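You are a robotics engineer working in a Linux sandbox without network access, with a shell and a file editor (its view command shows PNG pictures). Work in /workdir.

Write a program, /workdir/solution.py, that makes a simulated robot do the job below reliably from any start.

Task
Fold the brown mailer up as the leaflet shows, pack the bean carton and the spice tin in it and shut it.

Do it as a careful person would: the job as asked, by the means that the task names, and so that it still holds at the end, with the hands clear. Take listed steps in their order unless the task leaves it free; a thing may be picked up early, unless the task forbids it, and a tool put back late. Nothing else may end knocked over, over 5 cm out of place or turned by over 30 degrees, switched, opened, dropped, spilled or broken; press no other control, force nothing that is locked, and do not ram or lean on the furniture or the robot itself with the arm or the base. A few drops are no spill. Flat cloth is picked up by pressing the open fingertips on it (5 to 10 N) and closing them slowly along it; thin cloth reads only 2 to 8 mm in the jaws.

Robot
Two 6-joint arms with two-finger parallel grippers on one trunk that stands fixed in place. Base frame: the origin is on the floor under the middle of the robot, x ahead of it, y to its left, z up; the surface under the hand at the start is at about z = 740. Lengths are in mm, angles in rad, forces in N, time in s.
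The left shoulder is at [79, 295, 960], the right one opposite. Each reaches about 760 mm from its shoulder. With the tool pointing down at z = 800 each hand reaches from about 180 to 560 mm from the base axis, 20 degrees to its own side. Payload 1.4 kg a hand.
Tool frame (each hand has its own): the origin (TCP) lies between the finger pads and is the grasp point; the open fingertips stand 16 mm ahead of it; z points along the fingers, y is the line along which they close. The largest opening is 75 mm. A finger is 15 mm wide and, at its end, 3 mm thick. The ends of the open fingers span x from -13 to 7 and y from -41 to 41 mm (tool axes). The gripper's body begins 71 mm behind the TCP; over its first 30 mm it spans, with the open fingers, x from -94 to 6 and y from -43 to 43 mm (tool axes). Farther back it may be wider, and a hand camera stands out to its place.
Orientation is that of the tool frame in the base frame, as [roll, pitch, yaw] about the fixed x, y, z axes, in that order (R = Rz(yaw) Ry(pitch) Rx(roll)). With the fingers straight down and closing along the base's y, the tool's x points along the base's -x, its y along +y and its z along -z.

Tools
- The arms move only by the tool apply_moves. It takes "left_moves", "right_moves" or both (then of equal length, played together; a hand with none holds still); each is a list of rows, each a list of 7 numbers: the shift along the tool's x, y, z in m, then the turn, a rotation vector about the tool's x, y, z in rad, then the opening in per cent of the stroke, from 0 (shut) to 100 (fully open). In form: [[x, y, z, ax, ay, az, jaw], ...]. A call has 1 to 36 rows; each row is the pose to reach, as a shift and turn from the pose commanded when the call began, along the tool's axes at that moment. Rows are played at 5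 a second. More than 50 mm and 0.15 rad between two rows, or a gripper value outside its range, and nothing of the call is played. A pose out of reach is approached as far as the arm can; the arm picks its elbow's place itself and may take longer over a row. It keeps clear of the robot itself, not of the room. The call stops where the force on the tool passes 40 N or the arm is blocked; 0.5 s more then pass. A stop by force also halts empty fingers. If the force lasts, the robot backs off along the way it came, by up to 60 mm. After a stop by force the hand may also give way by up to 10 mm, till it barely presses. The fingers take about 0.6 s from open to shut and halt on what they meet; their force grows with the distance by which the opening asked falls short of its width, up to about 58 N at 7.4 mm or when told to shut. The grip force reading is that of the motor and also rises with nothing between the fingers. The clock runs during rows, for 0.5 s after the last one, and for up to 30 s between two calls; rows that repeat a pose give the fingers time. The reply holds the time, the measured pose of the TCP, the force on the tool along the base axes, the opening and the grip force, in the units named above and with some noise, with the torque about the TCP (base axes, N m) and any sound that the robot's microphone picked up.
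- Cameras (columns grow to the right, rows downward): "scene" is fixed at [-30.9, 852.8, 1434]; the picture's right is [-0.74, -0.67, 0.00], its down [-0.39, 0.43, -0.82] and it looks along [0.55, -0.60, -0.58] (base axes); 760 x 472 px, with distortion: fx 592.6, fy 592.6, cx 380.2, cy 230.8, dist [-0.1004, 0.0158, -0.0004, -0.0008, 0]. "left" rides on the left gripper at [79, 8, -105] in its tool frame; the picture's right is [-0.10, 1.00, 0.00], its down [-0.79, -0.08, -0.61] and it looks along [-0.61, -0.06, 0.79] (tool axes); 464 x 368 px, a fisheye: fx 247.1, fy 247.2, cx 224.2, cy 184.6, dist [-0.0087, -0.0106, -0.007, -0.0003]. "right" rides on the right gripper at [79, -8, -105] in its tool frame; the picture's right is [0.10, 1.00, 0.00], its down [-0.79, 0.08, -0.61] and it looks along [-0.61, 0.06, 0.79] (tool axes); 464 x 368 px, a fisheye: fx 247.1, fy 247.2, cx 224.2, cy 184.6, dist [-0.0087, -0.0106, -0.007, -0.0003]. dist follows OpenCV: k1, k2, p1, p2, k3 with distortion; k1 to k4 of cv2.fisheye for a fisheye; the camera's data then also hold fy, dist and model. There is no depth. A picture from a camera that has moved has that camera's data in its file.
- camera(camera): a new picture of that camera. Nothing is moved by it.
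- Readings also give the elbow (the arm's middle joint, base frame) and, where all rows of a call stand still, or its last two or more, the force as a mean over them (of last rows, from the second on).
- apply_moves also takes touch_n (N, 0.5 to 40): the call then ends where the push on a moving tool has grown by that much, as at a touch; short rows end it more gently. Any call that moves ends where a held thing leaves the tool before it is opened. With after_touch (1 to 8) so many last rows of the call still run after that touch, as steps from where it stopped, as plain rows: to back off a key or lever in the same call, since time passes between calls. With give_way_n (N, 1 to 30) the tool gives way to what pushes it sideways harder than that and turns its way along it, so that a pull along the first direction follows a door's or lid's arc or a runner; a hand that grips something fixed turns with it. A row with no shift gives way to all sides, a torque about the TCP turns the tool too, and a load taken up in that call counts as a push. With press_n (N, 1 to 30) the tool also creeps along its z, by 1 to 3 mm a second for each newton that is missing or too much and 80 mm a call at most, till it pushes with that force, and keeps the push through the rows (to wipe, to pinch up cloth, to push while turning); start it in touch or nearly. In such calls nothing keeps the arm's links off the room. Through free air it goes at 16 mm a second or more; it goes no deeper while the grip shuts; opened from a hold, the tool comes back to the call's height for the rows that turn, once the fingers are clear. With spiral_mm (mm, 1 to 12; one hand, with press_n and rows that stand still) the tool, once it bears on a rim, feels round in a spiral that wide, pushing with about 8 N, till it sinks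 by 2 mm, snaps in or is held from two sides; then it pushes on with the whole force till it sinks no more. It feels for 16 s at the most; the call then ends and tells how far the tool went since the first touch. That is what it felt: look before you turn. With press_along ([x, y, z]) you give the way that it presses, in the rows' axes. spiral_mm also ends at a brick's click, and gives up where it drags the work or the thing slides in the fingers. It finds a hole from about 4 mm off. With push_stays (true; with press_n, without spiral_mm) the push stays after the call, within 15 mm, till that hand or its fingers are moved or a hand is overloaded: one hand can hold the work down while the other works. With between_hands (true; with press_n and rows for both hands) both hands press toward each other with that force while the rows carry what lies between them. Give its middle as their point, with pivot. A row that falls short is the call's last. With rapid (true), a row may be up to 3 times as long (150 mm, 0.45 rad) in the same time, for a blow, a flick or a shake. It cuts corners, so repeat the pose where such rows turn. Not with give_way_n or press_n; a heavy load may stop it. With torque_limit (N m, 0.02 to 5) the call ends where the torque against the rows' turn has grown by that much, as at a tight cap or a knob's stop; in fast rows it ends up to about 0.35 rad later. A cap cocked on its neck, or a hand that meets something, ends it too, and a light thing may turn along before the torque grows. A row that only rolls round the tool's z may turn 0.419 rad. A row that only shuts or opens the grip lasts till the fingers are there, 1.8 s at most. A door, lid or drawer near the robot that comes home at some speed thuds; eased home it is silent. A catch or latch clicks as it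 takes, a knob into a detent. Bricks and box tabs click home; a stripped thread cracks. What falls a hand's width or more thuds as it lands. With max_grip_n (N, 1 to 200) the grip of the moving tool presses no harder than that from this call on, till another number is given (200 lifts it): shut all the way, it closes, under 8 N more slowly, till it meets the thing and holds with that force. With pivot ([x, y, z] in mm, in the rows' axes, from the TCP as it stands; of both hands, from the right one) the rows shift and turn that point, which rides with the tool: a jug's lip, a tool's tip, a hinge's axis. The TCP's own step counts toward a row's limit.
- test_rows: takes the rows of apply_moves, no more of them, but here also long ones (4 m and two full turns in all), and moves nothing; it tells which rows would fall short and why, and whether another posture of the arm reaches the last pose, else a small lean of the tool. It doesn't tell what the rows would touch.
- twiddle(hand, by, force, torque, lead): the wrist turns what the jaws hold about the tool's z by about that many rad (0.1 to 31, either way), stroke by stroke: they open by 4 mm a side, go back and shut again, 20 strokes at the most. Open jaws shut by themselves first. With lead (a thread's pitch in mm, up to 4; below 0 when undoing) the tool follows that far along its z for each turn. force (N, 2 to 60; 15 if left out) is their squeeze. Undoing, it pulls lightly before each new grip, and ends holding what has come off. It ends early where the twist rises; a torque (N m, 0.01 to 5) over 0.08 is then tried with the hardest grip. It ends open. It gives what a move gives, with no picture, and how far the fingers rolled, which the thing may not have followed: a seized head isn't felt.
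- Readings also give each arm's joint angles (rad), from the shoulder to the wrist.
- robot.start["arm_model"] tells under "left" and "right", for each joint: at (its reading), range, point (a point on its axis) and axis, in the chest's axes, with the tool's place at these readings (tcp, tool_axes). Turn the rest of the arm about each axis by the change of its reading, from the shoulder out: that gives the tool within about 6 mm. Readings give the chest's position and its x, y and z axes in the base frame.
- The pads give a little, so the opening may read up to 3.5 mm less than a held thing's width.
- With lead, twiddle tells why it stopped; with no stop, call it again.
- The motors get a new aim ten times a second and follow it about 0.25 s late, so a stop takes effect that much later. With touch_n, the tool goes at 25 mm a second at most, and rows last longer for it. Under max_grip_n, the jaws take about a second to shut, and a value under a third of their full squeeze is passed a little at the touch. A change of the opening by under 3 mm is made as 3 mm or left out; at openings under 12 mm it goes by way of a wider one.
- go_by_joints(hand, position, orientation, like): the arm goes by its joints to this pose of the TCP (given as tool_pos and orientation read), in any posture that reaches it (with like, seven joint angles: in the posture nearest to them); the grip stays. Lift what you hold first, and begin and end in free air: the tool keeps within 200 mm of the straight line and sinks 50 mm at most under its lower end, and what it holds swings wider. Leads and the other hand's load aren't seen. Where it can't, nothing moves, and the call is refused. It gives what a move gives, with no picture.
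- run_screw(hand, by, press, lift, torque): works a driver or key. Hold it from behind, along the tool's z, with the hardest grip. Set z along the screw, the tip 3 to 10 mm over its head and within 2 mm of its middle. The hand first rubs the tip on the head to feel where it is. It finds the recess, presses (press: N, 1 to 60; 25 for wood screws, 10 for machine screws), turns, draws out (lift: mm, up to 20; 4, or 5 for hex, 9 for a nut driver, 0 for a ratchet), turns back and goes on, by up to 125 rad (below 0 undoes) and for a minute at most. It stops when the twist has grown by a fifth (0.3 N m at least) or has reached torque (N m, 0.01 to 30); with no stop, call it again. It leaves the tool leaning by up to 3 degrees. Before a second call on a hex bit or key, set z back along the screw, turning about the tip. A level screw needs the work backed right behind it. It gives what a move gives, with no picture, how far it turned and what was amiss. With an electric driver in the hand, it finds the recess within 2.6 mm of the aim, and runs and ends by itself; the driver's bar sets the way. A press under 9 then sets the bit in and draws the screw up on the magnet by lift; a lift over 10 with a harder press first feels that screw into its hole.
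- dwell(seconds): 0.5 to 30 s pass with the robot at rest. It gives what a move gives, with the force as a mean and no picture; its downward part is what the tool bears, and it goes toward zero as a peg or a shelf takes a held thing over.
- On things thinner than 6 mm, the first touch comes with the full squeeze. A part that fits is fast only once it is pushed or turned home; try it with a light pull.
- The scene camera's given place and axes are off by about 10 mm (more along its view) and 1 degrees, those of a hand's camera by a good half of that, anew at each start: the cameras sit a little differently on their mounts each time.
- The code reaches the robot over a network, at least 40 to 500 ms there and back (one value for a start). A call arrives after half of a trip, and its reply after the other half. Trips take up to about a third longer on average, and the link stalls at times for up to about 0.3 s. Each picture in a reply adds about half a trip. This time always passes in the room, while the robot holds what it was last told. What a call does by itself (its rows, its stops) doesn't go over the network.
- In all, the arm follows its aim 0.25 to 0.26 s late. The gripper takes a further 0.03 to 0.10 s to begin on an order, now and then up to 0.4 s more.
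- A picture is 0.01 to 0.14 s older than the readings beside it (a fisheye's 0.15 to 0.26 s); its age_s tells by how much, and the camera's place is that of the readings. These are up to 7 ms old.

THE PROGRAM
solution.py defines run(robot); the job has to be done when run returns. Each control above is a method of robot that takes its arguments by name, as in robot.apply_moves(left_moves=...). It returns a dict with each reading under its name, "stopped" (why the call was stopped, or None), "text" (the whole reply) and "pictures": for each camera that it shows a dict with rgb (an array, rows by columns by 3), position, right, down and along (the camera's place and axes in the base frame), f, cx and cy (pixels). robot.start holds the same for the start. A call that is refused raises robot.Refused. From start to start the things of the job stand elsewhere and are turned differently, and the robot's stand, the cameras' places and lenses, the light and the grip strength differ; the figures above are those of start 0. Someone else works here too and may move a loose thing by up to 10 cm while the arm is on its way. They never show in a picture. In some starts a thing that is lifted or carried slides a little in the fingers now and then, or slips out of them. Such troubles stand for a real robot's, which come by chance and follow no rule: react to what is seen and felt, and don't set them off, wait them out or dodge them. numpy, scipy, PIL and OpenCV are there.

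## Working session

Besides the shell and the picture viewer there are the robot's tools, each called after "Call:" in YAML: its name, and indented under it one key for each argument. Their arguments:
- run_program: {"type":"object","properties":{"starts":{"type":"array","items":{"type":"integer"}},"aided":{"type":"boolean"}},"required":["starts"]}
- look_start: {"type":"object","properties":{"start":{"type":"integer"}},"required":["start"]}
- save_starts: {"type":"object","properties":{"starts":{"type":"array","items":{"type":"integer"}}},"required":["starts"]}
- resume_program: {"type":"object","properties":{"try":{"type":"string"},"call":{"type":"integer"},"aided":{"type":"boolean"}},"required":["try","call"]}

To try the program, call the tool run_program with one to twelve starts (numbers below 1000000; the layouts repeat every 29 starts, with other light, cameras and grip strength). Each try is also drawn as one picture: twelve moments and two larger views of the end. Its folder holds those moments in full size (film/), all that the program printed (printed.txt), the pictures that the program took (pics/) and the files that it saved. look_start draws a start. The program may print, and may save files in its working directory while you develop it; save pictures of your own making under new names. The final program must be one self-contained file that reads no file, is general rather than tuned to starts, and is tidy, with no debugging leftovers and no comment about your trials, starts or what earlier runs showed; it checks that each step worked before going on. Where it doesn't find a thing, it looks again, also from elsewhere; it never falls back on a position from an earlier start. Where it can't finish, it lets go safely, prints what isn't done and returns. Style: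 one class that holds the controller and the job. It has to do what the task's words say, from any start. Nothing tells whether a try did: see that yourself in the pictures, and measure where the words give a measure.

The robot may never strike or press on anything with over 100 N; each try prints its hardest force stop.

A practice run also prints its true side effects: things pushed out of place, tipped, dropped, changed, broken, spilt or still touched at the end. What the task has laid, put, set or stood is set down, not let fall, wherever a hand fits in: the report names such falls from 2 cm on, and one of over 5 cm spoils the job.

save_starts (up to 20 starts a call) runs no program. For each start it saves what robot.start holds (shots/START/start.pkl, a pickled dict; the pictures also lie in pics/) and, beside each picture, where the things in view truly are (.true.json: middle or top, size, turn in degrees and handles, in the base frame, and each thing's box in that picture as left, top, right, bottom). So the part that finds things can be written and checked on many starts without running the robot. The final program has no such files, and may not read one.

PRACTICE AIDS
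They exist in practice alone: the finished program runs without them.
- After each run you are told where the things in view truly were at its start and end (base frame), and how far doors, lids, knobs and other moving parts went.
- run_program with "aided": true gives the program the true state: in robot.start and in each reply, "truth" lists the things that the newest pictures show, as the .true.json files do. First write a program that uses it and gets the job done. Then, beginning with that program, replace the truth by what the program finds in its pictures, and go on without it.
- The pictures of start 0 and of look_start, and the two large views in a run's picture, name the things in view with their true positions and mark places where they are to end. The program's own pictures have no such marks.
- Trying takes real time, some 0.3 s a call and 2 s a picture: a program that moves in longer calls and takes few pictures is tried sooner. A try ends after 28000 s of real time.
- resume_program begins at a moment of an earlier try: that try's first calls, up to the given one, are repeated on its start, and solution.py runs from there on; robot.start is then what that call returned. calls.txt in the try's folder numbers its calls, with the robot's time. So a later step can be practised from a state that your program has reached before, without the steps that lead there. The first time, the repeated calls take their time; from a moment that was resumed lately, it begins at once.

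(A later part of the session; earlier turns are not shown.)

```bash
cd /workdir; cat src/45_plan.py src/50_job.py
```

```text
    # ---- Making room

    def crowding(self, frames, points, margin=20):
        """How much the points come too near to the furniture as they ride through the frames."""
        return np.mean([max(0, margin - least(self.room, apply(frame, points))) for frame in frames])

    def route(self, start, goal, points):
        """Poses from the start to the goal, bowed aside as far as the furniture asks."""
        frames = between(start, goal)
        shares = np.sin(np.linspace(0, np.pi, len(frames)))
        routes = [[nudged(frame, *bow * share, 0) for frame, share in zip(frames, shares)] for bow in BOWS]
        costs = [self.crowding(route, points) + norm(bow) / 50 for route, bow in zip(routes, BOWS)]
        return routes[np.argmin(costs)]

    def choose_places(self):
        """Choose the station for the long walls, with the lid to one side, and the bench for the rest."""
        def station(side, x, shift):
            return flat_pose(x, shift - 40 * side, -90 - 90 * side)

        def cost(choice):
            side, x, shift = choice
            goal = station(*choice)
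            return (self.crowding([goal], MAILER.points) + abs(shift) / 7 + (405 - x) / 3
                    + abs(wrap(yaw_of(goal) - yaw_of(self.box))) / 3 - 8 * side)

        choice = min(product((1, -1), (405, 395, 385), range(-90, 91, 15)), key=cost)
        self.side, self.station = choice[0], station(*choice)
        reach = sampled(SIDE_ROOM + mirrored(SIDE_ROOM))
        self.bench = nudged(BENCH, *min(
            product((0, -5), range(-90, 91, 30), (-3, 0, 3)), key=lambda change:
            self.crowding([nudged(BENCH, *change)], reach, 10) + norm(change * vec(.3, .1, .5))))

    def clear_way(self):
        """Move the items to where neither the mailer nor the hands will sweep."""
        walls = placed(MAILER, list(panel_frames({**self.folds, 'front': 80, 'back': 80}).values()))
        swept = (covered(self.route(self.box, self.station, MAILER.points), [hull(MAILER.points)])
                 | covered(self.route(self.station, self.bench, walls), [hull(walls)])
                 | covered([self.station], [WALL_ROOM * vec(self.side, 1)])
                 | covered([self.bench], [SIDE_ROOM + mirrored(SIDE_ROOM)]))
        free = np.minimum(depth_in(swept == 0) - depth_in(swept), self.table + 10)
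        for item in ITEMS:
            self.find(item)
            if least(free, apply(self.places[item], sampled(footprint(item)))) < 22:
                self.park(item, free)

    def park(self, item, free):
        """Move the item to a near spot that lies deep in the free field and suits the hand."""
        grip = self.pick(item, (12, 22, 0, 35, -12, -24))
        place, rim = self.places[item], sampled(footprint(item), 15)
        changes = np.array(list(product(*[range(-300, 301, 20)] * 2, range(-90, 91, 30))))
        costs = [norm(change * vec(.06, .06, .03)) - min(40, least(free, apply(nudged(place, *change), rim)))
                 for change in changes]
        spots = (nudged(place, *changes[index]) for index in np.argsort(costs))
        spot = next((spot for spot in spots if self.handles(item, spot, grip)
                     and self.handles(item, spot, aim(0, item.tilt), aim(180, item.tilt))), place)
        way = self.holding(item, spot, grip)
        self.play({item.hand: [shifted(way, 25 * UP)._replace(gap=0)]})
        self.play({item.hand: [shifted(way, 4 * UP)._replace(gap=0)]}, step=6, hold=1)
        self.play({item.hand: [shifted(way, 4 * UP)]}, hold=3, max_grip_n=200)
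        self.play({item.hand: [shifted(way, 70 * UP)]})
        self.places[item] = spot

    def plan_slide(self, frames):
        """Both hands' tracks and axes, in two opposite notches, for as many frames as can be."""
        for count in sorted({int(np.ceil(share * len(frames))) for share in (1, .7, .5, .3)})[::-1]:
            pairs = [[notch_track(notch, frames[:count]) for notch in pair] for pair in NOTCH_PAIRS]
            pairs.sort(key=lambda tracks: max(
                np.abs(norm((track - self.arms[hand].points[0])[:, :2], axis=1) - 350).max()
                for hand, track in zip(HANDS, tracks)))
            for tracks in pairs:
                ahead = np.array(tracks)[..., 0] - self.edge
                climbs = (ahead > -12) & (ahead > np.minimum.accumulate(ahead, 1) + 2)
                if ((tracks[0] - tracks[1])[:, 1].min() > 40 and least(self.room, np.vstack(tracks)) > 45
                        and not (climbs & (np.minimum.accumulate(ahead, 1) < 3)).any()):
                    leans = [self.leaning(hand, track) for hand, track in zip(HANDS, tracks)]
                    if all(axes is not None for axes in leans):
                        return frames[:count], tracks, leans
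        raise Snag('the fingers find no hold on the blank')

    # ---- Moving the blank

    def slide(self, goal, push=7):
        """Push the blank toward the goal between two fingertips that stand in opposite notches."""
        frames, tracks, leans = self.plan_slide(self.route(self.box, goal, MAILER.points))
        ways = {}
        for hand, track, axes in zip(HANDS, tracks, leans):
            self.jump(hand, Way(axes, track[0] + 60 * UP, np.zeros(3), None))
            self.play({hand: [Way(axes, track[0] + 20 * UP, np.zeros(3), 0)]})
            if track[0, 0] > self.edge + 3:
                self.land(hand, Way(axes, track[0], np.zeros(3), 0))
            else:
                self.play({hand: [Way(axes, track[0], np.zeros(3), 0)]}, step=6)
            ways[hand] = [Way(axes, tip, push * (.7 * step / max(norm(step), 2) - UP), 0)
                          for tip, step in zip(track[1:], np.diff(track, axis=0))]
        for first in [0, *range(1, len(frames), 3)]:
            self.play({hand: ways[hand][first:first + (3 if first else 1)] for hand in HANDS})
            for hand in HANDS:
                x, _, z = apply(self.tool_pose(hand), TIP)
                self.arms[hand].shift = self.arms[hand].shift - (z - TABLE + .4) * (x > self.edge) * UP
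        self.box = frames[-1]
        for hand in HANDS:
            self.let_up(hand, 60)

    def leaning(self, hand, track):
        """Tool axes, leaning in from the hand's side, with which it can follow the track."""
        for tilt in (10, 20, 30):
            for azimuth in (55, 35, 75, 15, 95):
                axes = aim(azimuth if hand == 'right' else -azimuth, tilt)
                if all(self.reaches(hand, Way(axes, tip, 0, 0)) for tip in
                       (track[0] + 60 * UP, track[-1] + 60 * UP, track[-1], *track[::3])):
                    return axes

    # ---- Folding

    def pry(self, axes, edge, inward, hinge, push, lift, upto, follow=0):
        """Raise a panel that lies flat by the friction of a fingertip pushed against its edge."""
        edge, inward, hinge = vec(*edge, 0), vec(*inward, 0), vec(*hinge, 0)
        before = edge - 10 * inward
        self.jump(self.worker, self.way(axes, before + 25 * UP, gap=0))
        self.land(self.worker, self.way(axes, before))
        self.work(self.way(axes, before + 1.5 * UP), self.way(axes, edge + 3 * inward + UP),
                  step=5, hold=1)
        self.work(*[self.way(axes, edge + 3 * inward - UP, share * push * inward - 3 * UP)
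                    for share in (0, 0, .33, .67, 1)], hold=1)
        ways = []
        for angle in range(0, upto + 1, 2):
            swing = hinged(hinge, np.cross(UP, inward), angle)
            point = apply(swing, edge + .5 * UP)
            force = swing[:3, :3] @ (push * inward + lift * min(1, angle / 18) * UP)
            turned = spin(follow * unspin(swing[:3, :3])) @ axes
            ways.append(self.way(turned, point + 3 * inward, force))
        self.work(*ways)
        held = (self.tip(self.worker) - point) @ inward < 20
        self.work(self.way(turned, point - 8 * inward + 5 * UP),
                  self.way(turned, before + (point[2] + 5) * UP), step=20)
        return held

    def on_wall(self, end, angle, reach=58, depth=None, force=1):
        """A way with the fingertips at the outer face of the back (end 1) or the front wall."""
        c, s = cos_sin(angle)
        outward, inward = vec(0, end * c, s), vec(0, -end * s, c)
        depth = np.interp(angle, [70, 130], [4.5, 2]) if depth is None else depth
        tip = vec(28 * (end < 0), end * 61.7, 1.5) + reach * outward - depth * inward
        if end > 0:
            axes = across(np.interp(angle, [12, 25, 50, 70, 136, 155], [62, 66, 66, 58, 44, 28]),
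                          np.interp(angle, [65, 110], [22, 12]))
        else:
            axes = across(np.interp(angle, [60, 136], [-55, -46]), 15)
        load = np.interp(angle, [105, 132, 144], [300, 500, 900] if end > 0 else [300, 300, 650])
        return self.way(axes, np.maximum(tip, (-np.inf, -np.inf, 2)), force * load / reach * inward, 0)

    def wall_angle(self, end):
        """The angle of a wall, as told by the fingertips that press on it."""
        _, y, z = self.tip(self.worker) - vec(0, end * 61.7, 1.5)
        return np.degrees(np.arctan2(z, end * y) - np.arcsin(2 / np.hypot(y, z)))

    def crease_wall(self, end, target):
        """Get behind a wall that stands off the table, and bend it well past upright."""
        rest = self.folds[WALLS[end]]
        start, angle = min(70, rest), 136
        behind = self.on_wall(end, max(0, start - 12), 95, 12, 0)
        self.jump(self.worker, shifted(behind, 25 * UP * (end < 0)))
        self.work(behind, self.on_wall(end, start, 58, 14, 0), step=15)
        for angles in np.array_split(np.linspace(start, angle, 16), 4):
            self.work(*[self.on_wall(end, a, force=np.interp(a, [rest, 125], [.2, 1])) for a in angles], hold=1)
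        for _ in range(8):
            short = target - self.wall_angle(end)
            if short < 1.5 or norm(self.read_force(self.worker)) > 22:
                break
            angles = angle + np.linspace(0, min(5, short + 1), 4)[1:]
            self.work(*[self.on_wall(end, a) for a in angles], hold=1)
            angle = angles[-1]
        self.folds[WALLS[end]] = min(86, .647 * (self.wall_angle(end) - 18))
        self.work(*[self.on_wall(end, a, force=np.interp(a, [.6 * target, target], [0, .8]))
                    for a in np.arange(self.wall_angle(end), .55 * target, -10)],
                  self.on_wall(end, 70, 70, 25, 0))

    def bend_front(self, target):
        """Reach under the lid and tip the floor up, so that the pinned front wall takes a set."""
        def lifting(angle, force=0):
            swing = hinged(vec(0, -61.6, 1.5), (1, 0, 0), angle)
            return self.way(across(62, 22), apply(swing, (0, 116, -2)), force * swing[:3, 2])

        self.work(*[self.way(across(lean, 22), (0, y, z)) for lean, y, z in UNDER_LID], step=15)
        for angles in np.array_split(np.arange(5, target + 1, 5), 4):
            self.work(*[lifting(a, 2) for a in angles], hold=1)
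        self.work(*[lifting(a) for a in range(target, 4, -10)])

    def carry(self, goal):
        """Slide the half-folded mailer to the goal by its front wall."""
        c, s = cos_sin(self.folds['front'])
        grip, axes = vec(25, -61.6 - 42 * c, 42 * s), across(0, 15)
        self.jump(self.worker, self.way(axes, grip + 70 * UP, gap=36))
        self.work(self.way(axes, grip), hold=1)
        self.work(self.way(axes, grip, gap=0), hold=3, max_grip_n=20)
        self.settle(self.worker)
        arm = self.arms[self.worker]
        held = inv(self.box) @ pose(arm.way.axes, arm.way.tip + arm.shift + 3 * UP)
        points = placed(MAILER, list(panel_frames(self.folds).values()))
        poses = [frame @ held for frame in self.route(self.box, goal, points)]
        ways = [Way(frame[:3, :3], frame[:3, 3], np.zeros(3), 0) for frame in poses]
        self.work(*ways, hold=2)
        self.box = goal
        self.work(ways[-1]._replace(tip=ways[-1].tip - 3 * UP, gap=36), hold=3, max_grip_n=200)
        self.let_up(self.worker, 70)

    def fold_ear(self, end, target):
        """Sweep the front (end -1) or the back ear in and past square, low over the floor."""
        axes = aim(135, 47) @ rz(106) if end > 0 else aim(160, 52) @ rz(76)

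        def behind(angle):
            c, s = cos_sin(angle)
            return self.way(axes, (100 + 44 * c + 5 * s, end * (64 - 44 * s + 6 * c), 16))

        self.jump(self.worker, self.way(axes, (195, end * 114, 45), gap=0))
        self.work(self.way(axes, (180, end * 114, 15)), self.way(axes, (128, end * 114, 15)))
        self.work(*[behind(a) for a in [*range(-50, target, 20), target]], step=12, hold=1)
        self.work(behind(110), self.way(axes, (130, end * 10, 25)), self.way(axes, (205, end * 10, 70)))

    def roll_side(self):
        """Raise a side wall, roll its inner wall over the ears and press the tabs home."""
        def finger(x, z, lean, force=(0, 0, 0), gap=0):
            return self.way(along(lean, 25), vec(x, -8, z) + ry(lean) @ (gap / 2, 0, 0), force, gap)

        def on_outer(angle):
            c, s = cos_sin(angle)
            reach, depth = np.interp(angle, [30, 70], [118, 110]), np.interp(angle, [20, 45], [12, 3])
            return finger(103.3 + reach * c + depth * s, max(3, 1.5 + reach * s - depth * c), 58,
                          2.2 * vec(-s, 0, c), np.interp(angle, [45, 90], [0, 58]))

        def on_inner(angle):
            c, s = cos_sin(angle)
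            x, z = 103.3 - 42 * s + 3 * c, 69.5 + 42 * c + 3 * s
            return finger(x, z, min(58, np.degrees(np.arctan2(z - 55, 111 - x))),
                          np.interp(angle, [70, 110], [5, 3]) * vec(-c * (c > 0), 0, -s),
                          min(58, np.hypot(z - 55, 111 - x)))

        self.jump(self.worker, finger(262, 30, 45))
        self.work(finger(262, 6, 58), finger(222, 4, 58))
        self.work(*[on_outer(a) for a in range(10, 91, 10)], step=15)
        self.work(*[on_inner(a) for a in range(10, 71, 15)], step=12)
        self.work(*[on_inner(a) for a in range(80, 111, 10)], step=12)
        self.work(finger(68, 40, 0, -3 * UP, 43), finger(76, 24, 0, -3 * UP, 36), step=8, hold=1)
        self.work(finger(76, 24, 0, gap=36)._replace(gap=0), hold=4, max_grip_n=25)
        axes, clicks = along(0, 46), self.clicks
        self.work(self.way(along(0, 25), (100, -8, 24)), hold=2)
        self.work(self.way(along(0, 25), (100, -8, 24), gap=15), hold=2, max_grip_n=200)
        self.work(self.way(axes, (100, 28, 24)), step=8)
        self.work(self.way(axes, (100, 28, 24), gap=10), hold=5)
        for z in (18, 13, 9, 5, 2, -1, -4):
            self.work(self.way(axes, (100, 28, z)), step=2, hold=1)
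            if self.clicks >= clicks + 2 or self.read_force(self.worker)[2] > 33:
                break
        self.work(self.way(axes, (100, 28, 20)), self.way(axes, (100, 28, 20), gap=36), hold=2)
        self.work(self.way(along(0, 25), (100, -8, 110)))
```

```bash
cd /workdir; cat src/60_close.py src/70_steps.py; cat dev/harness.py
```

```text
    # ---- Packing

    def holding(self, item, place, grip):
        """The way of the open hand round the item, with its lower fingertip on the table."""
        return Way(place[:3, :3] @ grip, place[:3, 3] + abs(grip[2, 1]) * STROKE / 2 * UP, np.zeros(3), STROKE)

    def handles(self, item, place, *grips):
        """Whether the hand can take the item from the place with one of the grips."""
        return any(all(self.reaches(item.hand, shifted(self.holding(item, place, grip), height * UP))
                       for height in (0, 70)) for grip in grips)

    def choose_grip(self, item, tilts):
        """Tool axes in the item's frame with which the hand can take it across its width, or None."""
        grips = (rz(flip) @ rx(lean) @ aim(0, tilt)
                 for lean, tilt, flip in product((0, 8, -8), tilts, (0, 180)))
        return next((grip for grip in grips if self.handles(item, self.places[item], grip)), None)

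    def find(self, item):
        """Look for the item if its place is not known."""
        for hand in (item.hand, *HANDS):
            if self.places[item] is None:
                self.places[item] = self.locate(item, self.look_around(hand, SURVEY[:2] + SURVEY[-1:]))
        if self.places[item] is None:
            raise Snag(f'the {item.name} is not to be seen')

    def holds(self, item):
        return abs(self.read_gap(item.hand) - item.size[1]) < 7

    def pick(self, item, tilts):
        """Take the item with the fingers at one of the tilts; gives the grip."""
        hand = item.hand
        for _ in range(8):
            self.find(item)
            place, grip = self.places[item], self.choose_grip(item, tilts)
            if grip is None:
                raise Snag(f'the {item.name} is out of reach')
            above = shifted(self.holding(item, place, grip), 60 * UP)
            self.jump(hand, above)
            self.play({hand: [above]}, hold=2, max_grip_n=200)
            seen = self.places[item] = self.locate(item, [self.view(hand)])
            if seen is None:
                continue
            if (seen[:3, 0] @ place[:3, 0]) < 0:
                seen = self.places[item] = nudged(seen, 0, 0, 180)
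            if norm(seen[:3, 3] - place[:3, 3]) > 15 or abs(wrap(yaw_of(seen) - yaw_of(place))) > 8:
                continue
            way = self.holding(item, seen, grip)
            self.play({hand: [shifted(way, 35 * UP)]})
            self.land(hand, way)
            self.play({hand: [shifted(way, 3 * UP)]})
            self.play({hand: [shifted(way, 3 * UP)._replace(gap=0)]}, hold=4, max_grip_n=item.squeeze)
            self.play({hand: [shifted(way, 25 * UP)._replace(gap=0)]}, step=8)
            if self.holds(item):
                return grip
            self.play({hand: [shifted(way, 3 * UP), shifted(way, 60 * UP)]}, max_grip_n=200)
        raise Snag(f'the {item.name} cannot be picked up')

    def stow(self, item):
        """Set the item that its hand holds down on the mailer's floor."""
        self.assign(item.hand)
        x, y, yaw = item.berth
        axes = rz(yaw) @ rx(item.lean) @ aim(0, item.tilt)
        low = 6 + item.size[1] / 2 * cos_sin(abs(item.lean))[1]
        above = [self.way(axes, tip) for tip in
                 (vec(.8 * x, -40, 125), vec(.85 * x, -15, 90), vec(.95 * x, y - 10, 40))]
        self.work(*above, self.way(axes, (x, y, low + 5)), step=15)
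        self.work(self.way(axes, (x, y, 10)), step=4, hold=1)
        self.work(self.way(axes, (x, y, 10), gap=item.size[1] + 8), hold=3, max_grip_n=200)
        self.work(*above[::-1], step=15)

    # ---- Shutting

    def let_go(self):
        arm = self.arms[self.helper]
        self.pinned = None
        eased = arm.way._replace(tip=arm.way.tip + arm.shift, force=np.zeros(3))
        self.help(eased)
        self.help(eased._replace(gap=36), hold=2, max_grip_n=200)
        self.help(Way(eased.axes @ ry(15 * (eased.axes[2, 2] > -.45)), eased.tip - 110 * eased.axes[:, 2], eased.force, 36))

    def outside(self, flap, angle, gap, push=1, off=3.5):
        """A way with the front finger's tip at the outer face of a wing or of the tuck."""
        upright = max(0, cos_sin(angle)[0])
        lean = flap.lean * push * upright
        frames = panel_frames({**self.folds, 'lid': self.folds['lid'] + lean, flap.name: angle})
        lid, frame = rx(90 + max(3, self.folds['lid']) + 9 * upright), frames[flap.name]
        return self.way(lid @ in_plane(np.interp(angle, [60, 130], flap.slants)), apply(frame, (*flap.spot, -off)) - lid[:, 2] * gap / 2,
                        flap.push * push * (frame[:3, 2] - .7 * (flap is WING) * upright * frame[:3, 0]), gap)

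    def pinching(self, flap, angle):
        """A way with one fingertip on the flap, and the other one behind the lid."""
        frames = panel_frames({**self.folds, 'lid': max(0, self.folds['lid']), flap.name: angle})
        x, y, height = apply(inv(frames['lid']) @ frames[flap.name], (*flap.spot, 0))
        return self.way(frames['lid'][:3, :3] @ in_plane(flap.slants[1]),
                        apply(frames['lid'], (x, y, height / 2)), gap=height + 3)

    def fold_flap(self, flap, target):
        """Sweep a flap of the lid in with one finger, then pinch it toward the lid with both."""
        clear = self.outside(flap, 0, 0, 0, 25)
        self.jump(self.worker, shifted(clear, -50 * clear.axes[:, 2]))
        self.work(clear)
        for angles in np.array_split(np.arange(0, 126, 12), 6):
            self.work(*[self.outside(flap, a, np.interp(a, [30, 80], [0, 62]), min(1, a / 18))
                        for a in angles], step=10, hold=1)
        for angle in np.linspace(130, target, 3):
            self.work(self.pinching(flap, angle), step=5, hold=2)

    def leave_flap(self, flap):
        clear = self.outside(flap, 60, 62, 0, 12)
        self.work(self.outside(flap, 125, 56, .5), hold=2, max_grip_n=200)
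        self.work(self.outside(flap, 95, 62, 0), clear, step=12)
        self.work(shifted(clear, -70 * clear.axes[:, 2]))

    def clamp_lid(self):
        """Hold the lid fast with the helping hand, across the hinge of its flat wing."""
        frame = panel_frames(self.folds)['lid']
        clear, near, way = (self.way(frame[:3, :3] @ in_plane(-slant) @ rz(180), apply(frame, (x, y, 0)), gap=50)
                            for slant, x, y in ((50, -180, 260), (55, -140, 230), (74, -74, 203)))
        self.jump(self.helper, clear)
        self.help(clear, near, way, hold=1)
        self.help(way._replace(gap=0), hold=3, max_grip_n=50)
        self.pinned = .1

    def spreading(self, angle, back=0, push=0):
        """A way with the inner finger at the inner face of the wing's free edge."""
        frames = panel_frames({**self.folds, WING.name: angle})
        axes = aim(120, 68)
        edge = apply(frames[WING.name], (149, 188, 1.5))
        outward = unit(axes[:, 1] * axes[0, 1])
        return self.way(axes, edge + (20 - back) * axes[:, 2] + 25 * outward, push * outward, 50)

    def spread_wings(self, target):
        """Bend both wings outward at once, so that they come to rest square."""
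        def both(*poses):
            ways = {}
            for hand, side in zip(HANDS, (-1, 1)):
                self.assign(hand, side)
                ways[hand] = [self.spreading(*p) for p in poses]
            return ways

        for hand, ways in both((45, 60)).items():
            self.jump(hand, ways[0])
        self.play(both((45, 60), (112, 38), (112, 0)), hold=1)
        for angle in (100, 94, target):
            self.play(both((angle, 0, .5)), step=6, hold=2)
        self.play(both((100, 0), (100, 38), (45, 60)), step=12)
        self.folds.update({('wing', side): 92 for side in SIDES})

    def cornering(self, lid, tuck, reach=36, ease=0):
        """A way with one fingertip on the tuck and the other one on the lid's back."""
        frames = panel_frames({**self.folds, 'back': 90, 'lid': lid, 'tuck': tuck})
        axes = rx(90 + .35 * max(lid, 10)) @ in_plane(np.interp(lid, [10, 60], [45, 25]))
        front, closing = apply(frames['tuck'], (0, 249.3 + reach, -2.5)), axes[:, 1]
        gap = ease + (apply(inv(frames['lid']), front)[2] + 1.5) / (closing @ frames['lid'][:3, 2])
        return self.way(axes, front - closing * gap / 2, gap=gap)

    def on_lid(self, lid, push=2):
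        """A way with the open hand's rear fingertip on the lid, near its front edge."""
        axes = rx(110) @ in_plane(25)
        frame = panel_frames({**self.folds, 'back': 90, 'lid': lid})['lid']
        return self.way(axes, apply(frame, (0, 212, -2)) + axes[:, 1] * 35, -push * UP, 70)

    def shut_lid(self):
        """Bend the tuck in between two fingertips, lead it behind the front wall, press the lid home."""
        lid, tuck = self.folds['lid'], self.folds['tuck']
        first = self.cornering(lid, tuck, ease=25)
        self.jump(self.worker, shifted(first, 25 * UP))
        self.work(first, step=15)
        for share in (.33, .67, 1):
            self.work(self.cornering(lid + share * (30 - lid), tuck + share * (126 - tuck), ease=25 - 25 * share),
                      step=8, hold=1)
        for angle in (38, 46, 52, 58, 63, 68):
            self.work(self.cornering(angle, 126), step=8, hold=1)
        for angle in (70, 76, 82, 86, 90, 92):
            self.work(self.on_lid(angle), step=6, hold=1)
        self.work(self.on_lid(85, 0), step=4, hold=2)
        self.work(self.on_lid(60, 0), hold=5)

    # ---- The steps of the leaflet

    def off(self, goal):
        """How far the mailer is from the goal, counting a degree as 3 mm."""
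        return max(norm(goal[:3, 3] - self.box[:3, 3]), 3 * abs(wrap(yaw_of(goal) - yaw_of(self.box))))

    def lay_out(self):
        """Turn the blank so that its lid points to one hand and its front wall to the other."""
        self.clear_way()
        self.slide(self.station)

    def start_lid(self):
        self.assign(HANDS[self.side > 0], self.side)
        self.pin(PIN, 0, 35, 18)
        self.pry(across(0), (0, 310.5), (0, -1), (0, 61.7), 7, 1.6, 38, .7)
        self.folds['lid'] = 6
        self.unpin()

    def start_walls(self):
        """Bend the stiff creases of both long walls for the first time."""
        self.assign(HANDS[self.side > 0], self.side)
        flat = self.folds['front'] < 10
        self.pin(PIN, 0, -74 if flat else 35, 16)
        ways = [self.way(across(lean, 22), (0, y, z), gap=0) for lean, y, z in UNDER_LID]
        self.jump(self.worker, ways[0])
        self.work(*ways, step=15)
        if flat:
            self.bend_front(55)
            self.unpin(65)
            self.help(self.way(PIN, (0, 25, 68)))
            self.pinned = self.bear_down(self.helper, self.way(PIN, (0, 35, 3)), 18)
        self.work(*[self.on_wall(1, a, force=np.interp(a, [12, 25], [0, 1]))
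                    for a in range(14, 75, 6)], hold=2)
        self.folds.update(front=18, back=32, lid=20)
        self.work(self.on_wall(1, 20, 85, force=0), self.on_wall(1, 15, 150, force=0))
        self.unpin()

    def fold_back_wall(self):
        """Bend the back wall over a pin on the floor, later farther, over one on the front wall."""
        self.assign(HANDS[self.side > 0], self.side)
        first = self.folds['back'] < 62
        self.pin(along(0, 43), 0, -40 if first else -85, 17)
        self.crease_wall(1, 136 if first else 154)
        self.folds['lid'] = 5
        self.unpin(45)

    def fold_front_wall(self):
        self.assign(HANDS[self.side < 0], self.side)
        self.pin(across(0, 22), 50, 20, 16)
        self.crease_wall(-1, 152)
        self.unpin(20)

    def move_box(self, hand, side, goal):
        self.assign(hand, side)
        self.stand_by(self.helper)
        self.carry(goal)

    def take_side(self, side):
        """Put the working hand over a side wall and hold the floor down with the other one."""
        self.assign(HANDS[side > 0], side)
        self.pin(along(-10, 27), -42, -8, 20)

    def fold_ears(self, side):
        self.take_side(side)
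        for end, name in ((1, 'back ear'), (-1, 'front ear')):
            if self.folds[name, side] < 75:
                self.fold_ear(end, 170 if end > 0 else 155)
                self.folds[name, side] = 84
        self.unpin(20)

    def start_side_wall(self, side):
        self.take_side(side)
        self.pry(along(0, 25), (242, -8), (-1, 0), (103.3, 0), 7, 1.8, 40)
        self.folds['outer', side] = 5
        self.unpin(20)

    def fold_side_wall(self, side):
        self.take_side(side)
        clicks = self.clicks
        self.roll_side()
        self.folds.update(dict.fromkeys(side_wall(side), 90), front=89, back=89)
        self.tabs[side] += self.clicks - clicks
        self.unpin(20)

    def pack(self, item):
        side = 1 if item.hand == 'right' else -1
        if self.choose_grip(item, [item.tilt]) is None:
            around = grown(covered([self.box], [PANELS['floor'][3]]), 110)
            self.park(item, np.minimum(depth_in(around == 0) - depth_in(around), self.table + 10))
        grip = self.pick(item, [item.tilt])
        self.assign(item.hand)
        self.work(shifted(self.holding(item, self.places[item], grip), 70 * UP)._replace(gap=0))
        self.places[item] = None
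        axes = rz(item.berth[2]) @ rx(item.lean) @ aim(0, item.tilt)
        self.jump(item.hand, self.way(axes, (side * 200, -50, 140)), 60)
        self.view(item.hand)
        self.stow(item)
        self.places[item] = self.box @ pose(rz(item.berth[2]), (*item.berth[:2], 3))
        self.packed.add(item)

    def fold_flaps(self):
        self.assign('left', -1)
        self.clamp_lid()
        self.fold_flap(WING, 160)
        self.work(self.pinching(CLAMP, 158), step=8)
        self.work(self.pinching(CLAMP, 170)._replace(gap=0), hold=4, max_grip_n=45)
        self.folds['wing', -1] = 160
        self.let_go()
        self.assign('right')
        self.pinned = .1
        self.fold_flap(WING, 162)
        self.leave_flap(WING)
        self.folds['wing', 1] = 100
        self.fold_flap(TUCK, 140)
        self.leave_flap(TUCK)
        self.folds['tuck'] = 78
        self.pinned = None
        self.stand_by('right')
        self.assign('left', -1)
        self.leave_flap(WING)
        self.folds['wing', -1] = 100

    def shut(self):
        self.stand_by('left')
        self.assign('right')
        self.shut_lid()
        self.folds.update(lid=88, tuck=90)

    def steps(self):
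        """Each step's name, whether it is done, what does it and the hinges that it bends."""
        folds, steps = self.folds, []
        wings = [('wing', side) for side in SIDES]
        sided = any(folds['outer', side] > 45 for side in SIDES)
        upright = 70 if self.off(self.station) > 100 else 81
        walled = sided or min(folds['front'], folds['back']) > upright
        started = walled or (folds['front'] > 9 and folds['back'] > 19)
        lifted = started or self.height('tuck') > 14
        boxed = min(self.tabs.values()) > 1
        closed = folds['lid'] > 60
        steps += [
            ('lay the blank out', lifted or self.off(self.station) < 22, self.lay_out, []),
            ('lift the lid', lifted, self.start_lid, ['lid']),
            ('start the long walls', started, self.start_walls, ['front', 'back', 'lid']),
            ('raise the back wall', sided or folds['back'] > upright, self.fold_back_wall, ['back', 'lid']),
            ('raise the front wall', walled, self.fold_front_wall, ['front']),
            ('turn the mailer', sided or self.off(self.bench) < 18,
             partial(self.move_box, HANDS[self.side > 0], self.side, self.bench), [])]
        for side in SIDES:
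            ears = [('front ear', side), ('back ear', side)]
            steps.append(('fold the ears in', self.tabs[side] or min(map(folds.get, ears)) > 74,
                          partial(self.fold_ears, side), ears))
        for side in SIDES[::-1]:
            steps += [('lift a side wall', self.tabs[side] or self.height(('inner', side)) > 7,
                       partial(self.start_side_wall, side), side_wall(side)),
                      ('roll a side wall', self.tabs[side] > 1,
                       partial(self.fold_side_wall, side), side_wall(side))]
        steps.append(('set the box straight', closed or self.off(BENCH) < 20,
                      partial(self.move_box, 'right', 1, BENCH), []))
        steps += [(f'pack the {item.name}', item in self.packed, partial(self.pack, item), [])
                  for item in ITEMS]
        steps += [
            ('fold the flaps of the lid', closed or min(map(folds.get, ['tuck', *wings])) > 65,
             self.fold_flaps, ['lid', 'tuck', *wings]),
            ('set the wings square', closed or max(map(folds.get, wings)) < 96,
             partial(self.spread_wings, 89), wings),
            ('shut the lid', folds['lid'] > 84, self.shut, ['lid'])]
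        return steps
import sys,os,glob,pickle,inspect,copy
sys.path.insert(0,'/workdir/dev')
SRC=''.join(open(f).read()+('' if f.endswith(('30_motion.py',)) or int(os.path.basename(f)[:2])>=30 else '\n\n') for f in sorted(glob.glob('/workdir/src/[0-9]*.py')))
open('sol.py','w').write(SRC)
exec(compile(SRC,'sol.py','exec'))
np.set_printoptions(precision=1,suppress=True,linewidth=160)
import lib,cal,box as BX
np.set_printoptions(precision=0,suppress=True,linewidth=160)
NAMES={'front wall':'front','back wall':'back','lid':'lid','tuck flap':'tuck'}
for s_,S_ in (('right',1),('left',-1)):
    for a_,c_ in (('front ear',)*2,('back ear',)*2,('lid wing','wing'),('outer wall','outer'),('wall top','ridge'),('inner wall','inner')): NAMES[s_+' '+a_]=(c_,S_)
SHORT={k:(k if isinstance(k,str) else {'front ear':'fear','back ear':'bear','ridge':'top'}.get(k[0],k[0])+'RL'[k[1]<0]) for k in HINGES}
def tfolds(truth): return {NAMES[n]:t['now'] for n,t in truth.items() if n in NAMES}
def tbox(truth): t=truth['brown mailer']; return flat_pose(*t['centre'][:2],t['yaw'])
class Dev(Packer):
    aided=True; verbose=False; clear=True
    def __init__(s,robot):
        Packer.__init__(s,robot); s.n=0; s.truth={}; s.boot(); s.note(robot.start)
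    def boot(s): s.states={}; s.shots=[]; s.trace=open('trace.txt','w'); s.warned=set()
    def note(s,r):
        for t in r.get('truth',[]) or []: s.truth[t['name'].replace('brown mailer ','')]=t
    def snap(s):
        d={k:v for k,v in s.__dict__.items() if k not in('robot','states','shots','trace','warned','table','room','rec')}; d['reply']={k:v for k,v in s.reply.items() if k!='pictures'}
        s.states[s.n]=pickle.dumps(d)
    def save(s): s.snap(); s.states['maps']=(s.table,s.room); pickle.dump(s.states,open('states.pkl','wb')); pickle.dump(s.shots,open('shots.pkl','wb')); s.trace.flush()
    def out(s,*a,show=False):
        print(*a,file=s.trace)
        if show or s.verbose: print(*a)
    def call(s,control,**kw):
        s.n+=1; r=Packer.call(s,control,**kw); s.note(r)
        extra=[l[:130] for l in r['text'].split('\n') if l and not l.startswith(('t:','left_','right_','chest','left joints','right joints','stops so far','hardest press','left picture','right picture','picture'))]
        if extra and control!='camera': s.out('  [%d]'%s.n,extra)
        return r
    def where(s):
        for f in inspect.stack(0)[2:]:
            if f.function not in('play','work','help','jump','land','bear_down','let_up'): return '%s:%d'%(f.function,f.lineno)
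    def status(s,tag='',hands=None,show=False):
        o='[%d] %s'%(s.n,tag)
        for h in ([s.worker] if hands is None else hands): o+=' %s(%.0f %.0f %.1f) F(%.0f %.0f %.0f)'%(h[0],*s.tip(h),*(s.box[:3,:3].T@s.read_force(h)*s.mirror))+(' g%.1f/%.0f'%(s.read_gap(h),s.reply[h+'_grip_force']) if s.read_gap(h)>1 else '')
        if 'brown mailer' in s.truth:
            m=s.truth['brown mailer']; b=' | %d %d %d %d%s '%(*m['centre'],m['yaw'],' tilt %s'%m['tilt'] if m['tilt'] else ''); o+=b if show or b!=getattr(s,'lastb',0) else ' | '; s.lastb=b
            f=tfolds(s.truth); old=getattr(s,'shown',{}); o+=' '.join('%s=%.0f'%(SHORT[k],a) for k,a in f.items() if abs(a-old.get(k,0))>(1.5 if not show else -1) and (not show or abs(a)>1))
            s.shown={k:a if abs(a-old.get(k,0))>1.5 else old.get(k,0) for k,a in f.items()}
        s.out(o,show=show)
    def check(s):
        if not(s.clear and 'brown mailer' in s.truth): return
        ang={SHORT[k]:a for k,a in tfolds(s.truth).items()}; M=tbox(s.truth)
        for h in HANDS:
            for m in BX.check(h,inv(M)@s.tool_pose(h),s.read_gap(h)/.75,ang,M,lim=5,q0=s.read_joints(h)).split(' | '):
                if m and not m.startswith(('tip','fing')) and (h,m) not in s.warned: s.warned.add((h,m)); s.out('     !',h,m)
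        g=BX.gap(s.tool_pose('left'),s.tool_pose('right'))
        if -500<g<8: s.out('     ! GAP',g)
    def command(s,arm,way):
        r=Packer.command(s,arm,way); s.rec.append((HANDS[arm is s.arms['right']],arm.q.copy(),way.gap,arm.shift)); return r
    def pathcheck(s,f0,qs,M):
        import coll
        f1=tfolds(s.truth) if s.aided else s.folds; worst={}
        ang={SHORT[k]:a for k,a in f0.items()}; moving={SHORT[k] for k in f0 if abs(f0[k]-f1.get(k,0))>6}
        for n,(p,*_) in BX.PAN.items():
            if p in moving: moving.add(n)
        for i,(h,q,gap,sh) in enumerate(s.rec):
            qs[h]=q; G=inv(M)@pose(origin=sh)@forward(s.arms[h],q)
            g=coll.gapq(qs['left'],qs['right'])
            if g<12 and g<worst.get('GAP',(99,))[0]: worst['GAP']=(g,apply(G,TIP))
            for m in BX.check(h,G,gap/.75,ang,M,lim=4,q0=q).split(' | '):
                if not m or m.startswith(('tip','fing','UNR')) or m.split()[0].split('-')[-1] in moving: continue
                k,v=m.rsplit(' ',1); k=h[0]+' '+k
                if float(v)<worst.get(k,(999,))[0]: worst[k]=(float(v),apply(G,TIP))
        worst={k:v for k,v in worst.items() if (k,round(v[0])) not in getattr(s,'said',())}; s.said=getattr(s,'said',set())|{(k,round(v[0])) for k,v in worst.items()}
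        if worst: s.out('     !',' '.join('%s %.0f@%s'%(k,v,str(p.round()).replace('. ',' ').replace('  ',' ')) for k,(v,p) in worst.items()))
    def play(s,ways,**kw):
        s.snap(); s.rec=[]; f0=dict(tfolds(s.truth) if s.aided else s.folds); qs={h:s.arms[h].q for h in HANDS}
        M=tbox(s.truth) if s.aided else s.box
        try: Packer.play(s,ways,**kw)
        finally:
            if inspect.stack(0)[1].function!='land':
                s.status(s.where(),list(ways))
                if s.clear: s.pathcheck(f0,qs,M)
            s.rec=[]
    def jump(s,*a): s.snap(); s.rec=[]; Packer.jump(s,*a)
    def land(s,h,w): Packer.land(s,h,w); s.out('   land',h,'%.1f'%s.arms[h].shift[2],s.read_force(h))
    def picture(s,c):
        s.snap(); s.n+=1; r=s.robot.camera(camera=c); s.note(r); p=r['pictures'][c]
        s.shots.append(dict(n=s.n,cam=c,pic=p,truth=copy.deepcopy(s.truth),state=s.states[s.n-1])); return p
    pic=picture
    def tpark(s,name,h,to):
        t=s.truth[name]; c=vec(*t['centre'][:2],743); rad=np.degrees(np.arctan2(c[1]-(300 if h=='left' else -300),c[0]-60))
        R=aim((t['yaw']-rad+90)%180-90+rad,15); W=lambda p,z,g=None: Way(R,vec(p[0],p[1],z),np.zeros(3),g)
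        s.jump(h,W(c,800)); s.play({h:[W(c,790,75),W(c,745)]},hold=2); s.play({h:[W(c,745,0)]},hold=3,max_grip_n=12)
        s.play({h:[W(c,790),W(to,790),W(to,750)]},hold=1); s.play({h:[W(to,744)]},step=4,hold=1); s.play({h:[W(to,744,75)]},hold=2,max_grip_n=200); s.play({h:[W(to,830)]})
    def away(s,h): s.jump(h,Way(aim(20 if h=='right' else -20,0),vec(320,300 if h=='left' else -300,880),np.zeros(3),None))
    def peek(s):
        s.box=s.toff@tbox(s.truth); s.folds.update(tfolds(s.truth))
    def calibrate(s,views):
        r=Packer.calibrate(s,views)
        if s.aided: s.toff=s.box@inv(tbox(s.truth))
        return r
    def track(s,views,hinges):
        s.shots[-1]['track']=(len(views),hinges)
        s.peek(); s.status('track',[])
    def do(s,until=99,most=99):
        """run steps till the first one not done has this index"""
        s.marks=[]; count={}
        for _ in range(most):
            todo=[(i,x) for i,x in enumerate(s.steps()) if not x[1]]
            if not todo or todo[0][0]>=until: break
            i,(name,_,act,hinges)=todo[0]; count[i]=count.get(i,0)+1
            if count[i]>(5 if i==0 else 3): raise Snag('again and again: '+name)
            s.snap(); s.out('== %d %s [%d]'%(i,name,s.n)); s.stage=i; s.marks.append('%d:%d'%(i,s.n)); act(); s.inspect(*hinges)
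def resume(robot,run,n):
    st=pickle.load(open(glob.glob('/workdir/runs/%s*/states.pkl'%run)[0],'rb')); s=Dev.__new__(Dev); s.__dict__.update(pickle.loads(st[n])); s.robot=robot; s.boot(); s.table,s.room=st['maps']; s.rec=[]; s.__dict__.setdefault('tabs',dict.fromkeys(SIDES,0)); s.__dict__.setdefault('packed',set()); return s
def guard(s,f):
    try: f(s)
    except Snag as e: s.out('SNAG',e,show=True); import traceback; print([(x.name,x.lineno) for x in traceback.extract_tb(e.__traceback__)][3:])
    except Exception as e:
        import traceback; print('CRASH',repr(e)[:200],[(x.name,x.lineno) for x in traceback.extract_tb(e.__traceback__)][2:])
    finally: s.status('end',[],show=True); print(*getattr(s,'marks',[])); s.save()

class Dry(Dev):
    """No robot: moves are only checked."""
    aided=False
    def call(s,c,**k): s.n+=1; return dict(stopped=None,text='')
    def snap(s): pass
    def status(s,tag='',*a,**k): s.tag=tag
    def out(s,*a,**k): print(s.tag,*a)
    def tool_pose(s,h): a=s.arms[h]; return pose(origin=a.shift)@forward(a,a.q)
    def read_force(s,h): return np.zeros(3)
    def settle(s,h): pass
    def land(s,h,w): s.play({h:[w]})
    def bear_down(s,h,w,p): s.play({h:[w]}); return p
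def dry(run,n,box=None,**folds):
    st=pickle.load(open(glob.glob('/workdir/runs/%s*/states.pkl'%run)[0],'rb')); s=Dry.__new__(Dry); s.__dict__.update(pickle.loads(st[n])); s.tag=''
    s.folds.update(tfolds(s.truth)); s.box=tbox(s.truth) if box is None else flat_pose(*box)
    for k in HINGES:
        if SHORT[k] in folds: s.folds[k]=folds[SHORT[k]]
    return s
def clearance(s,h,way,skip=('base',),parts_skip=('tip',),**ang):
    """min distance hand-panels, (value,what); None if out of reach"""
    import coll
    q=inverse(s.arms[h],way)
    if q is None: return (-99,'unreach'),None
    a={SHORT[k]:v for k,v in s.folds.items()}; a.update(ang); G=inv(s.box)@forward(s.arms[h],q); C=coll.centres(h,q)
    parts={k:(apply(G,P),r) for k,(P,r) in BX.handpts((way.gap or 0)/.75).items() if k not in parts_skip}; parts['wrist']=(apply(inv(s.box),C[6:13]),coll.SP[6:13,4]-3)
    o=[((BX.pdist(apply(inv(F),P),BX.PAN[n][3])-r).min(),k+'-'+n) for n,F in BX.panels(a).items() if n not in skip for k,(P,r) in parts.items()]
    o+=[((C[7:,0]-coll.SP[7:,4]).min()-165,'trunk'),(np.degrees(np.abs(s.arms[h].limits.T-q).min())-5,'limit')]
    o+=[((parts[k][0][:,2]-parts[k][1]).min(),k+'-table') for k in ('body','cam','wrist')]
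    v=min(o); return (round(v[0]),v[1]),q
```

Call:
resume_program:
  try: "116_start13"
  call: 189
  aided: true

```text
start 13: the program ran to its end; ended at 459 s after 76 calls; force stops 0; side effects: none; picture: runs/119_start13/film.png
truly, at the start (base frame, mm): brown mailer middle [454.0, -59.0, 741.0], turned 146.0 degrees; bean carton middle [461.0, 280.0, 751.0], turned 44.0 degrees; brown mailer inside top [451.0, -63.0, 743.0], turned 146.0 degrees; spice tin middle [470.0, -418.0, 749.0], turned -92.0 degrees; brown mailer right inner wall middle [278.0, 58.0, 741.0], turned to 0.0 degrees (shut 90.0, open 0.0); brown mailer right wall top middle [308.0, 38.0, 741.0], turned to 0.0 degrees (shut 90.0, open 0.0); brown mailer right outer wall middle [339.0, 17.0, 741.0], turned to -0.0 degrees (shut 90.0, open 0.0); brown mailer right back ear middle [295.0, -67.0, 741.0], turned to 0.0 degrees (shut 90.0, open 0.0); brown mailer right front ear middle [400.0, 90.0, 741.0], turned to -0.0 degrees (shut 90.0, open 0.0); brown mailer right lid wing middle [250.0, -152.0, 741.0], turned to 0.0 degrees (shut 90.0, open 0.0); brown mailer tuck flap middle [298.0, -292.0, 741.0], turned to -0.0 degrees (shut 90.0, open 0.0); brown mailer back wall middle [400.0, -139.0, 741.0], turned to -0.0 degrees (shut 90.0, open 0.0); brown mailer front wall middle [507.0, 20.0, 741.0], turned to 0.0 degrees (shut 90.0, open 0.0); brown mailer lid middle [348.0, -217.0, 741.0], turned to -0.0 degrees (shut 90.0, open 0.0); brown mailer left lid wing middle [446.0, -283.0, 741.0], turned to 0.0 degrees (shut 90.0, open 0.0); brown mailer left outer wall middle [568.0, -136.0, 741.0], turned to 0.0 degrees (shut 90.0, open 0.0)
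truly, at the end (base frame, mm): brown mailer middle [402.0, -14.0, 741.0], turned 173.0 degrees; bean carton middle [560.0, 378.0, 751.0], turned -47.0 degrees; brown mailer inside top [402.0, -18.0, 743.0], turned 173.0 degrees; spice tin middle [527.0, -436.0, 749.0], turned -121.0 degrees; brown mailer tuck flap middle [388.0, -136.0, 951.0], turned to -0.2 degrees (shut 90.0, open 0.0); brown mailer right lid wing middle [274.0, -98.0, 865.0], turned to -0.0 degrees (shut 90.0, open 0.0); brown mailer lid middle [391.0, -112.0, 864.0], turned to 2.3 degrees (shut 90.0, open 0.0); brown mailer left lid wing middle [507.0, -125.0, 865.0], turned to 1.0 degrees (shut 90.0, open 0.0); brown mailer back wall middle [394.0, -85.0, 774.0], turned to 72.1 degrees (shut 90.0, open 0.0); brown mailer right back ear middle [267.0, -71.0, 772.0], turned to -1.0 degrees (shut 90.0, open 0.0); brown mailer right front ear middle [286.0, 92.0, 753.0], turned to 0.0 degrees (shut 90.0, open 0.0); brown mailer front wall middle [413.0, 79.0, 753.0], turned to 20.8 degrees (shut 90.0, open 0.0); brown mailer right outer wall middle [265.0, 2.0, 742.0], turned to 0.4 degrees (shut 90.0, open 0.0); brown mailer left back ear middle [520.0, -100.0, 772.0], turned to -0.7 degrees (shut 90.0, open 0.0); brown mailer right wall top middle [228.0, 6.0, 742.0], turned to -1.6 degrees (shut 90.0, open 0.0); brown mailer right inner wall middle [192.0, 11.0, 740.0], turned to -1.6 degrees (shut 90.0, open 0.0)
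truly, parts that move: brown mailer right inner wall turns from 90 (shut) to 0 (open) degrees: 0 at the start, -1.6 to 0.3 on the way, -1.6 at the end; brown mailer right wall top turns from 90 (shut) to 0 (open) degrees: 0 at the start, -5 to 0.4 on the way, -1.6 at the end; brown mailer right outer wall turns from 90 (shut) to 0 (open) degrees: -0 at the start, -0 to 2.1 on the way, 0.4 at the end; brown mailer right back ear turns from 90 (shut) to 0 (open) degrees: 0 at the start, -9.7 to 0 on the way, -1 at the end; brown mailer right front ear turns from 90 (shut) to 0 (open) degrees: -0 at the start, -0 to -0 on the way, 0 at the end; brown mailer right lid wing turns from 90 (shut) to 0 (open) degrees: 0 at the start, 0 to 0 on the way, -0 at the end; brown mailer tuck flap turns from 90 (shut) to 0 (open) degrees: -0 at the start, -1.4 to 1.3 on the way, -0.2 at the end; brown mailer back wall turns from 90 (shut) to 0 (open) degrees: -0 at the start, -0 to 139.7 on the way, 72.1 at the end
SNAG again and again: raise the back wall
[]
[265] end | 402 -14 741 173 innerR=-2 topR=-2 back=72 front=21 lid=2
3:189 3:213 3:236
```

```bash
cd /workdir; cut -c1-170 runs/119*/trace.txt | grep -v '| $' | grep -v '   land'; cat runs/119*/printed.txt | tail
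```

```text
== 3 raise the back wall [189]
[197] pin:857 l(4 -40 0.6) F(-1 0 14) | 411 -53 741 180 
[201] crease_wall:1161 r(2 100 46.5) F(-2 2 -3) | back=53
[202] crease_wall:1161 r(0 74 59.3) F(0 3 -3) | back=80
[203] crease_wall:1161 r(3 46 55.8) F(3 4 2) | back=108 lid=18
[204] crease_wall:1161 r(3 21 41.5) F(1 7 9) | bearR=-3 back=136 lid=-24 bearL=-3
[205] crease_wall:1167 r(3 19 39.2) F(0 9 9) | bearR=-10 back=140 lid=-30 bearL=-10
[206] crease_wall:1170 r(2 108 57.1) F(-1 1 0) | bearR=-1 back=71 lid=-2 bearL=-1
     ! l near-robot 172@[ 93 -163 270.]
[211] inspect:984 r(85 130 266.4) F(-0 0 -1) | 406 -47 742 177 lid=1
== 3 raise the back wall [213]
[218] pin:857 l(7 -91 -4.7) F(0 1 8) | 406 -44 757 177 tilt 14 front=14
[219] pin:857 l(9 -93 -6.6) F(0 1 20) | 406 -44 756 177 tilt 14 outerR=2 outerL=2
[223] crease_wall:1161 r(3 54 58.0) F(3 1 1) | 406 -42 761 177 tilt 19 back=76 front=19
[224] crease_wall:1161 r(3 38 51.2) F(3 3 1) | 406 -38 772 177 tilt 29 front=29
[225] crease_wall:1161 r(7 25 35.7) F(2 4 1) | 406 -37 774 177 tilt 31 topR=-2 front=31
     ! r cam-lid 3@[ 2 30 43.] r wrist-tuck -1@[ 2 30 43.] r cam-wingR 1@[ 2 30 43.]
[226] crease_wall:1167 r(9 23 29.9) F(-0 3 0) | 406 -35 776 177 tilt 34 front=34
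     ! r cam-lid -7@[ 2 28 40.] r mot-lid -15@[ 2 28 40.] r wrist-tuck -19@[ 2 28 40.] r cam-wingR -9@[ 2 28 40.] r mot-tuck 1@[ 2 28 40.]
[227] crease_wall:1167 r(10 23 23.4) F(2 6 2) | 406 -35 777 177 tilt 35 topR=-4 outerR=0
     ! r cam-lid -15@[ 2 27 36.] r mot-lid -23@[ 2 27 36.] r wrist-lid 2@[ 2 28 37.] r mot-tuck -9@[ 2 27 36.] r wrist-tuck -30@[ 2 27 36.] r cam-wingR -16@[ 2 27 36.]
[228] crease_wall:1167 r(11 26 17.5) F(1 9 4) | 406 -34 778 177 tilt 36 front=36
     ! r cam-lid -18@[ 2 25 33.] r mot-lid -30@[ 2 25 33.] r mot-tuck -20@[ 2 24 31.] r wrist-tuck -32@[ 2 24 31.] r cam-wingR -18@[ 2 26 34.]
[229] crease_wall:1170 r(3 109 55.1) F(0 -1 1) | 406 -45 755 177 tilt 13 topR=-0 outerR=2 back=74 front=13
     ! r cam-lid -16@[ 2 27 34.] r mot-tuck -23@[ 2 24 30.] r wrist-tuck -35@[ 2 24 30.] r wrist-lid 1@[ 2 27 34.]
[230] unpin:866 l(-1 -82 52.1) F(-1 0 -1) | 406 -47 741 177 outerR=0 back=69 front=17 outerL=0
     ! l near-robot 170@[ 99 -172 270.]
[234] inspect:984 r(76 119 267.1) F(-1 0 -2) | 404 -33 741 177 back=72
     ! r mot-tuck -3@[ -0 94 142.]
== 3 raise the back wall [236]
[247] pin:857 l(0 -83 0.8) F(-1 2 12) | 404 -31 757 177 tilt 14 front=14
[248] pin:857 l(1 -83 0.2) F(-1 1 15) | outerR=2 outerL=2
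[252] crease_wall:1161 r(2 54 58.8) F(2 2 2) | 404 -29 762 177 tilt 20 back=75 front=20
[253] crease_wall:1161 r(3 37 50.0) F(3 4 2) | 404 -25 771 177 tilt 29 topR=-2 outerR=0 front=28
[254] crease_wall:1161 r(7 25 35.2) F(2 4 3) | 404 -21 773 176 tilt 30 
     ! r mot-lid -7@[ 2 29 43.] r wrist-tuck -7@[ 2 29 43.] r cam-wingR -2@[ 2 29 43.] r cam-lid 0@[ 2 29 43.]
[255] crease_wall:1167 r(7 22 30.1) F(3 4 2) | 404 -17 772 176 tilt 30 
     ! r cam-lid -5@[ 1 30 40.] r wrist-tuck -22@[ 1 30 40.] r cam-wingR -7@[ 1 30 40.]
[256] crease_wall:1167 r(10 21 23.9) F(3 4 1) | 403 -13 771 175 tilt 28 
     ! r cam-lid -11@[ 1 31 36.] r mot-lid -21@[ 1 31 36.] r mot-tuck -7@[ 1 31 36.] r cam-wingR -12@[ 1 31 36.] r wrist-lid 3@[ 1 31 36.]
[257] crease_wall:1167 r(11 23 18.4) F(3 6 3) | 403 -10 768 174 tilt 25 front=25
     ! r mot-lid -29@[-0 32 31.] r mot-tuck -16@[-0 32 31.] r wrist-tuck -27@[-1 34 34.]
[258] crease_wall:1170 r(1 110 57.9) F(0 0 1) | 402 -16 742 174 back=71 front=21
     ! r cam-lid -17@[-1 34 29.] r mot-lid -31@[-1 34 29.] r mot-tuck -21@[-1 34 29.] r cam-wingR -17@[-1 34 29.] r wrist-lid 4@[-1 36 33.]
[259] unpin:866 l(-3 -80 47.0) F(0 0 -2) | 403 -14 741 174 outerL=0
     ! l near-robot 169@[ 104 -148 269.]
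[263] inspect:984 r(73 115 266.4) F(-1 -0 1) | 402 -14 741 173 innerR=-2
SNAG again and again: raise the back wall
[265] end | 402 -14 741 173 innerR=-2 topR=-2 back=72 front=21 lid=2
SNAG again and again: raise the back wall
[]
[265] end | 402 -14 741 173 innerR=-2 topR=-2 back=72 front=21 lid=2
3:189 3:213 3:236
```

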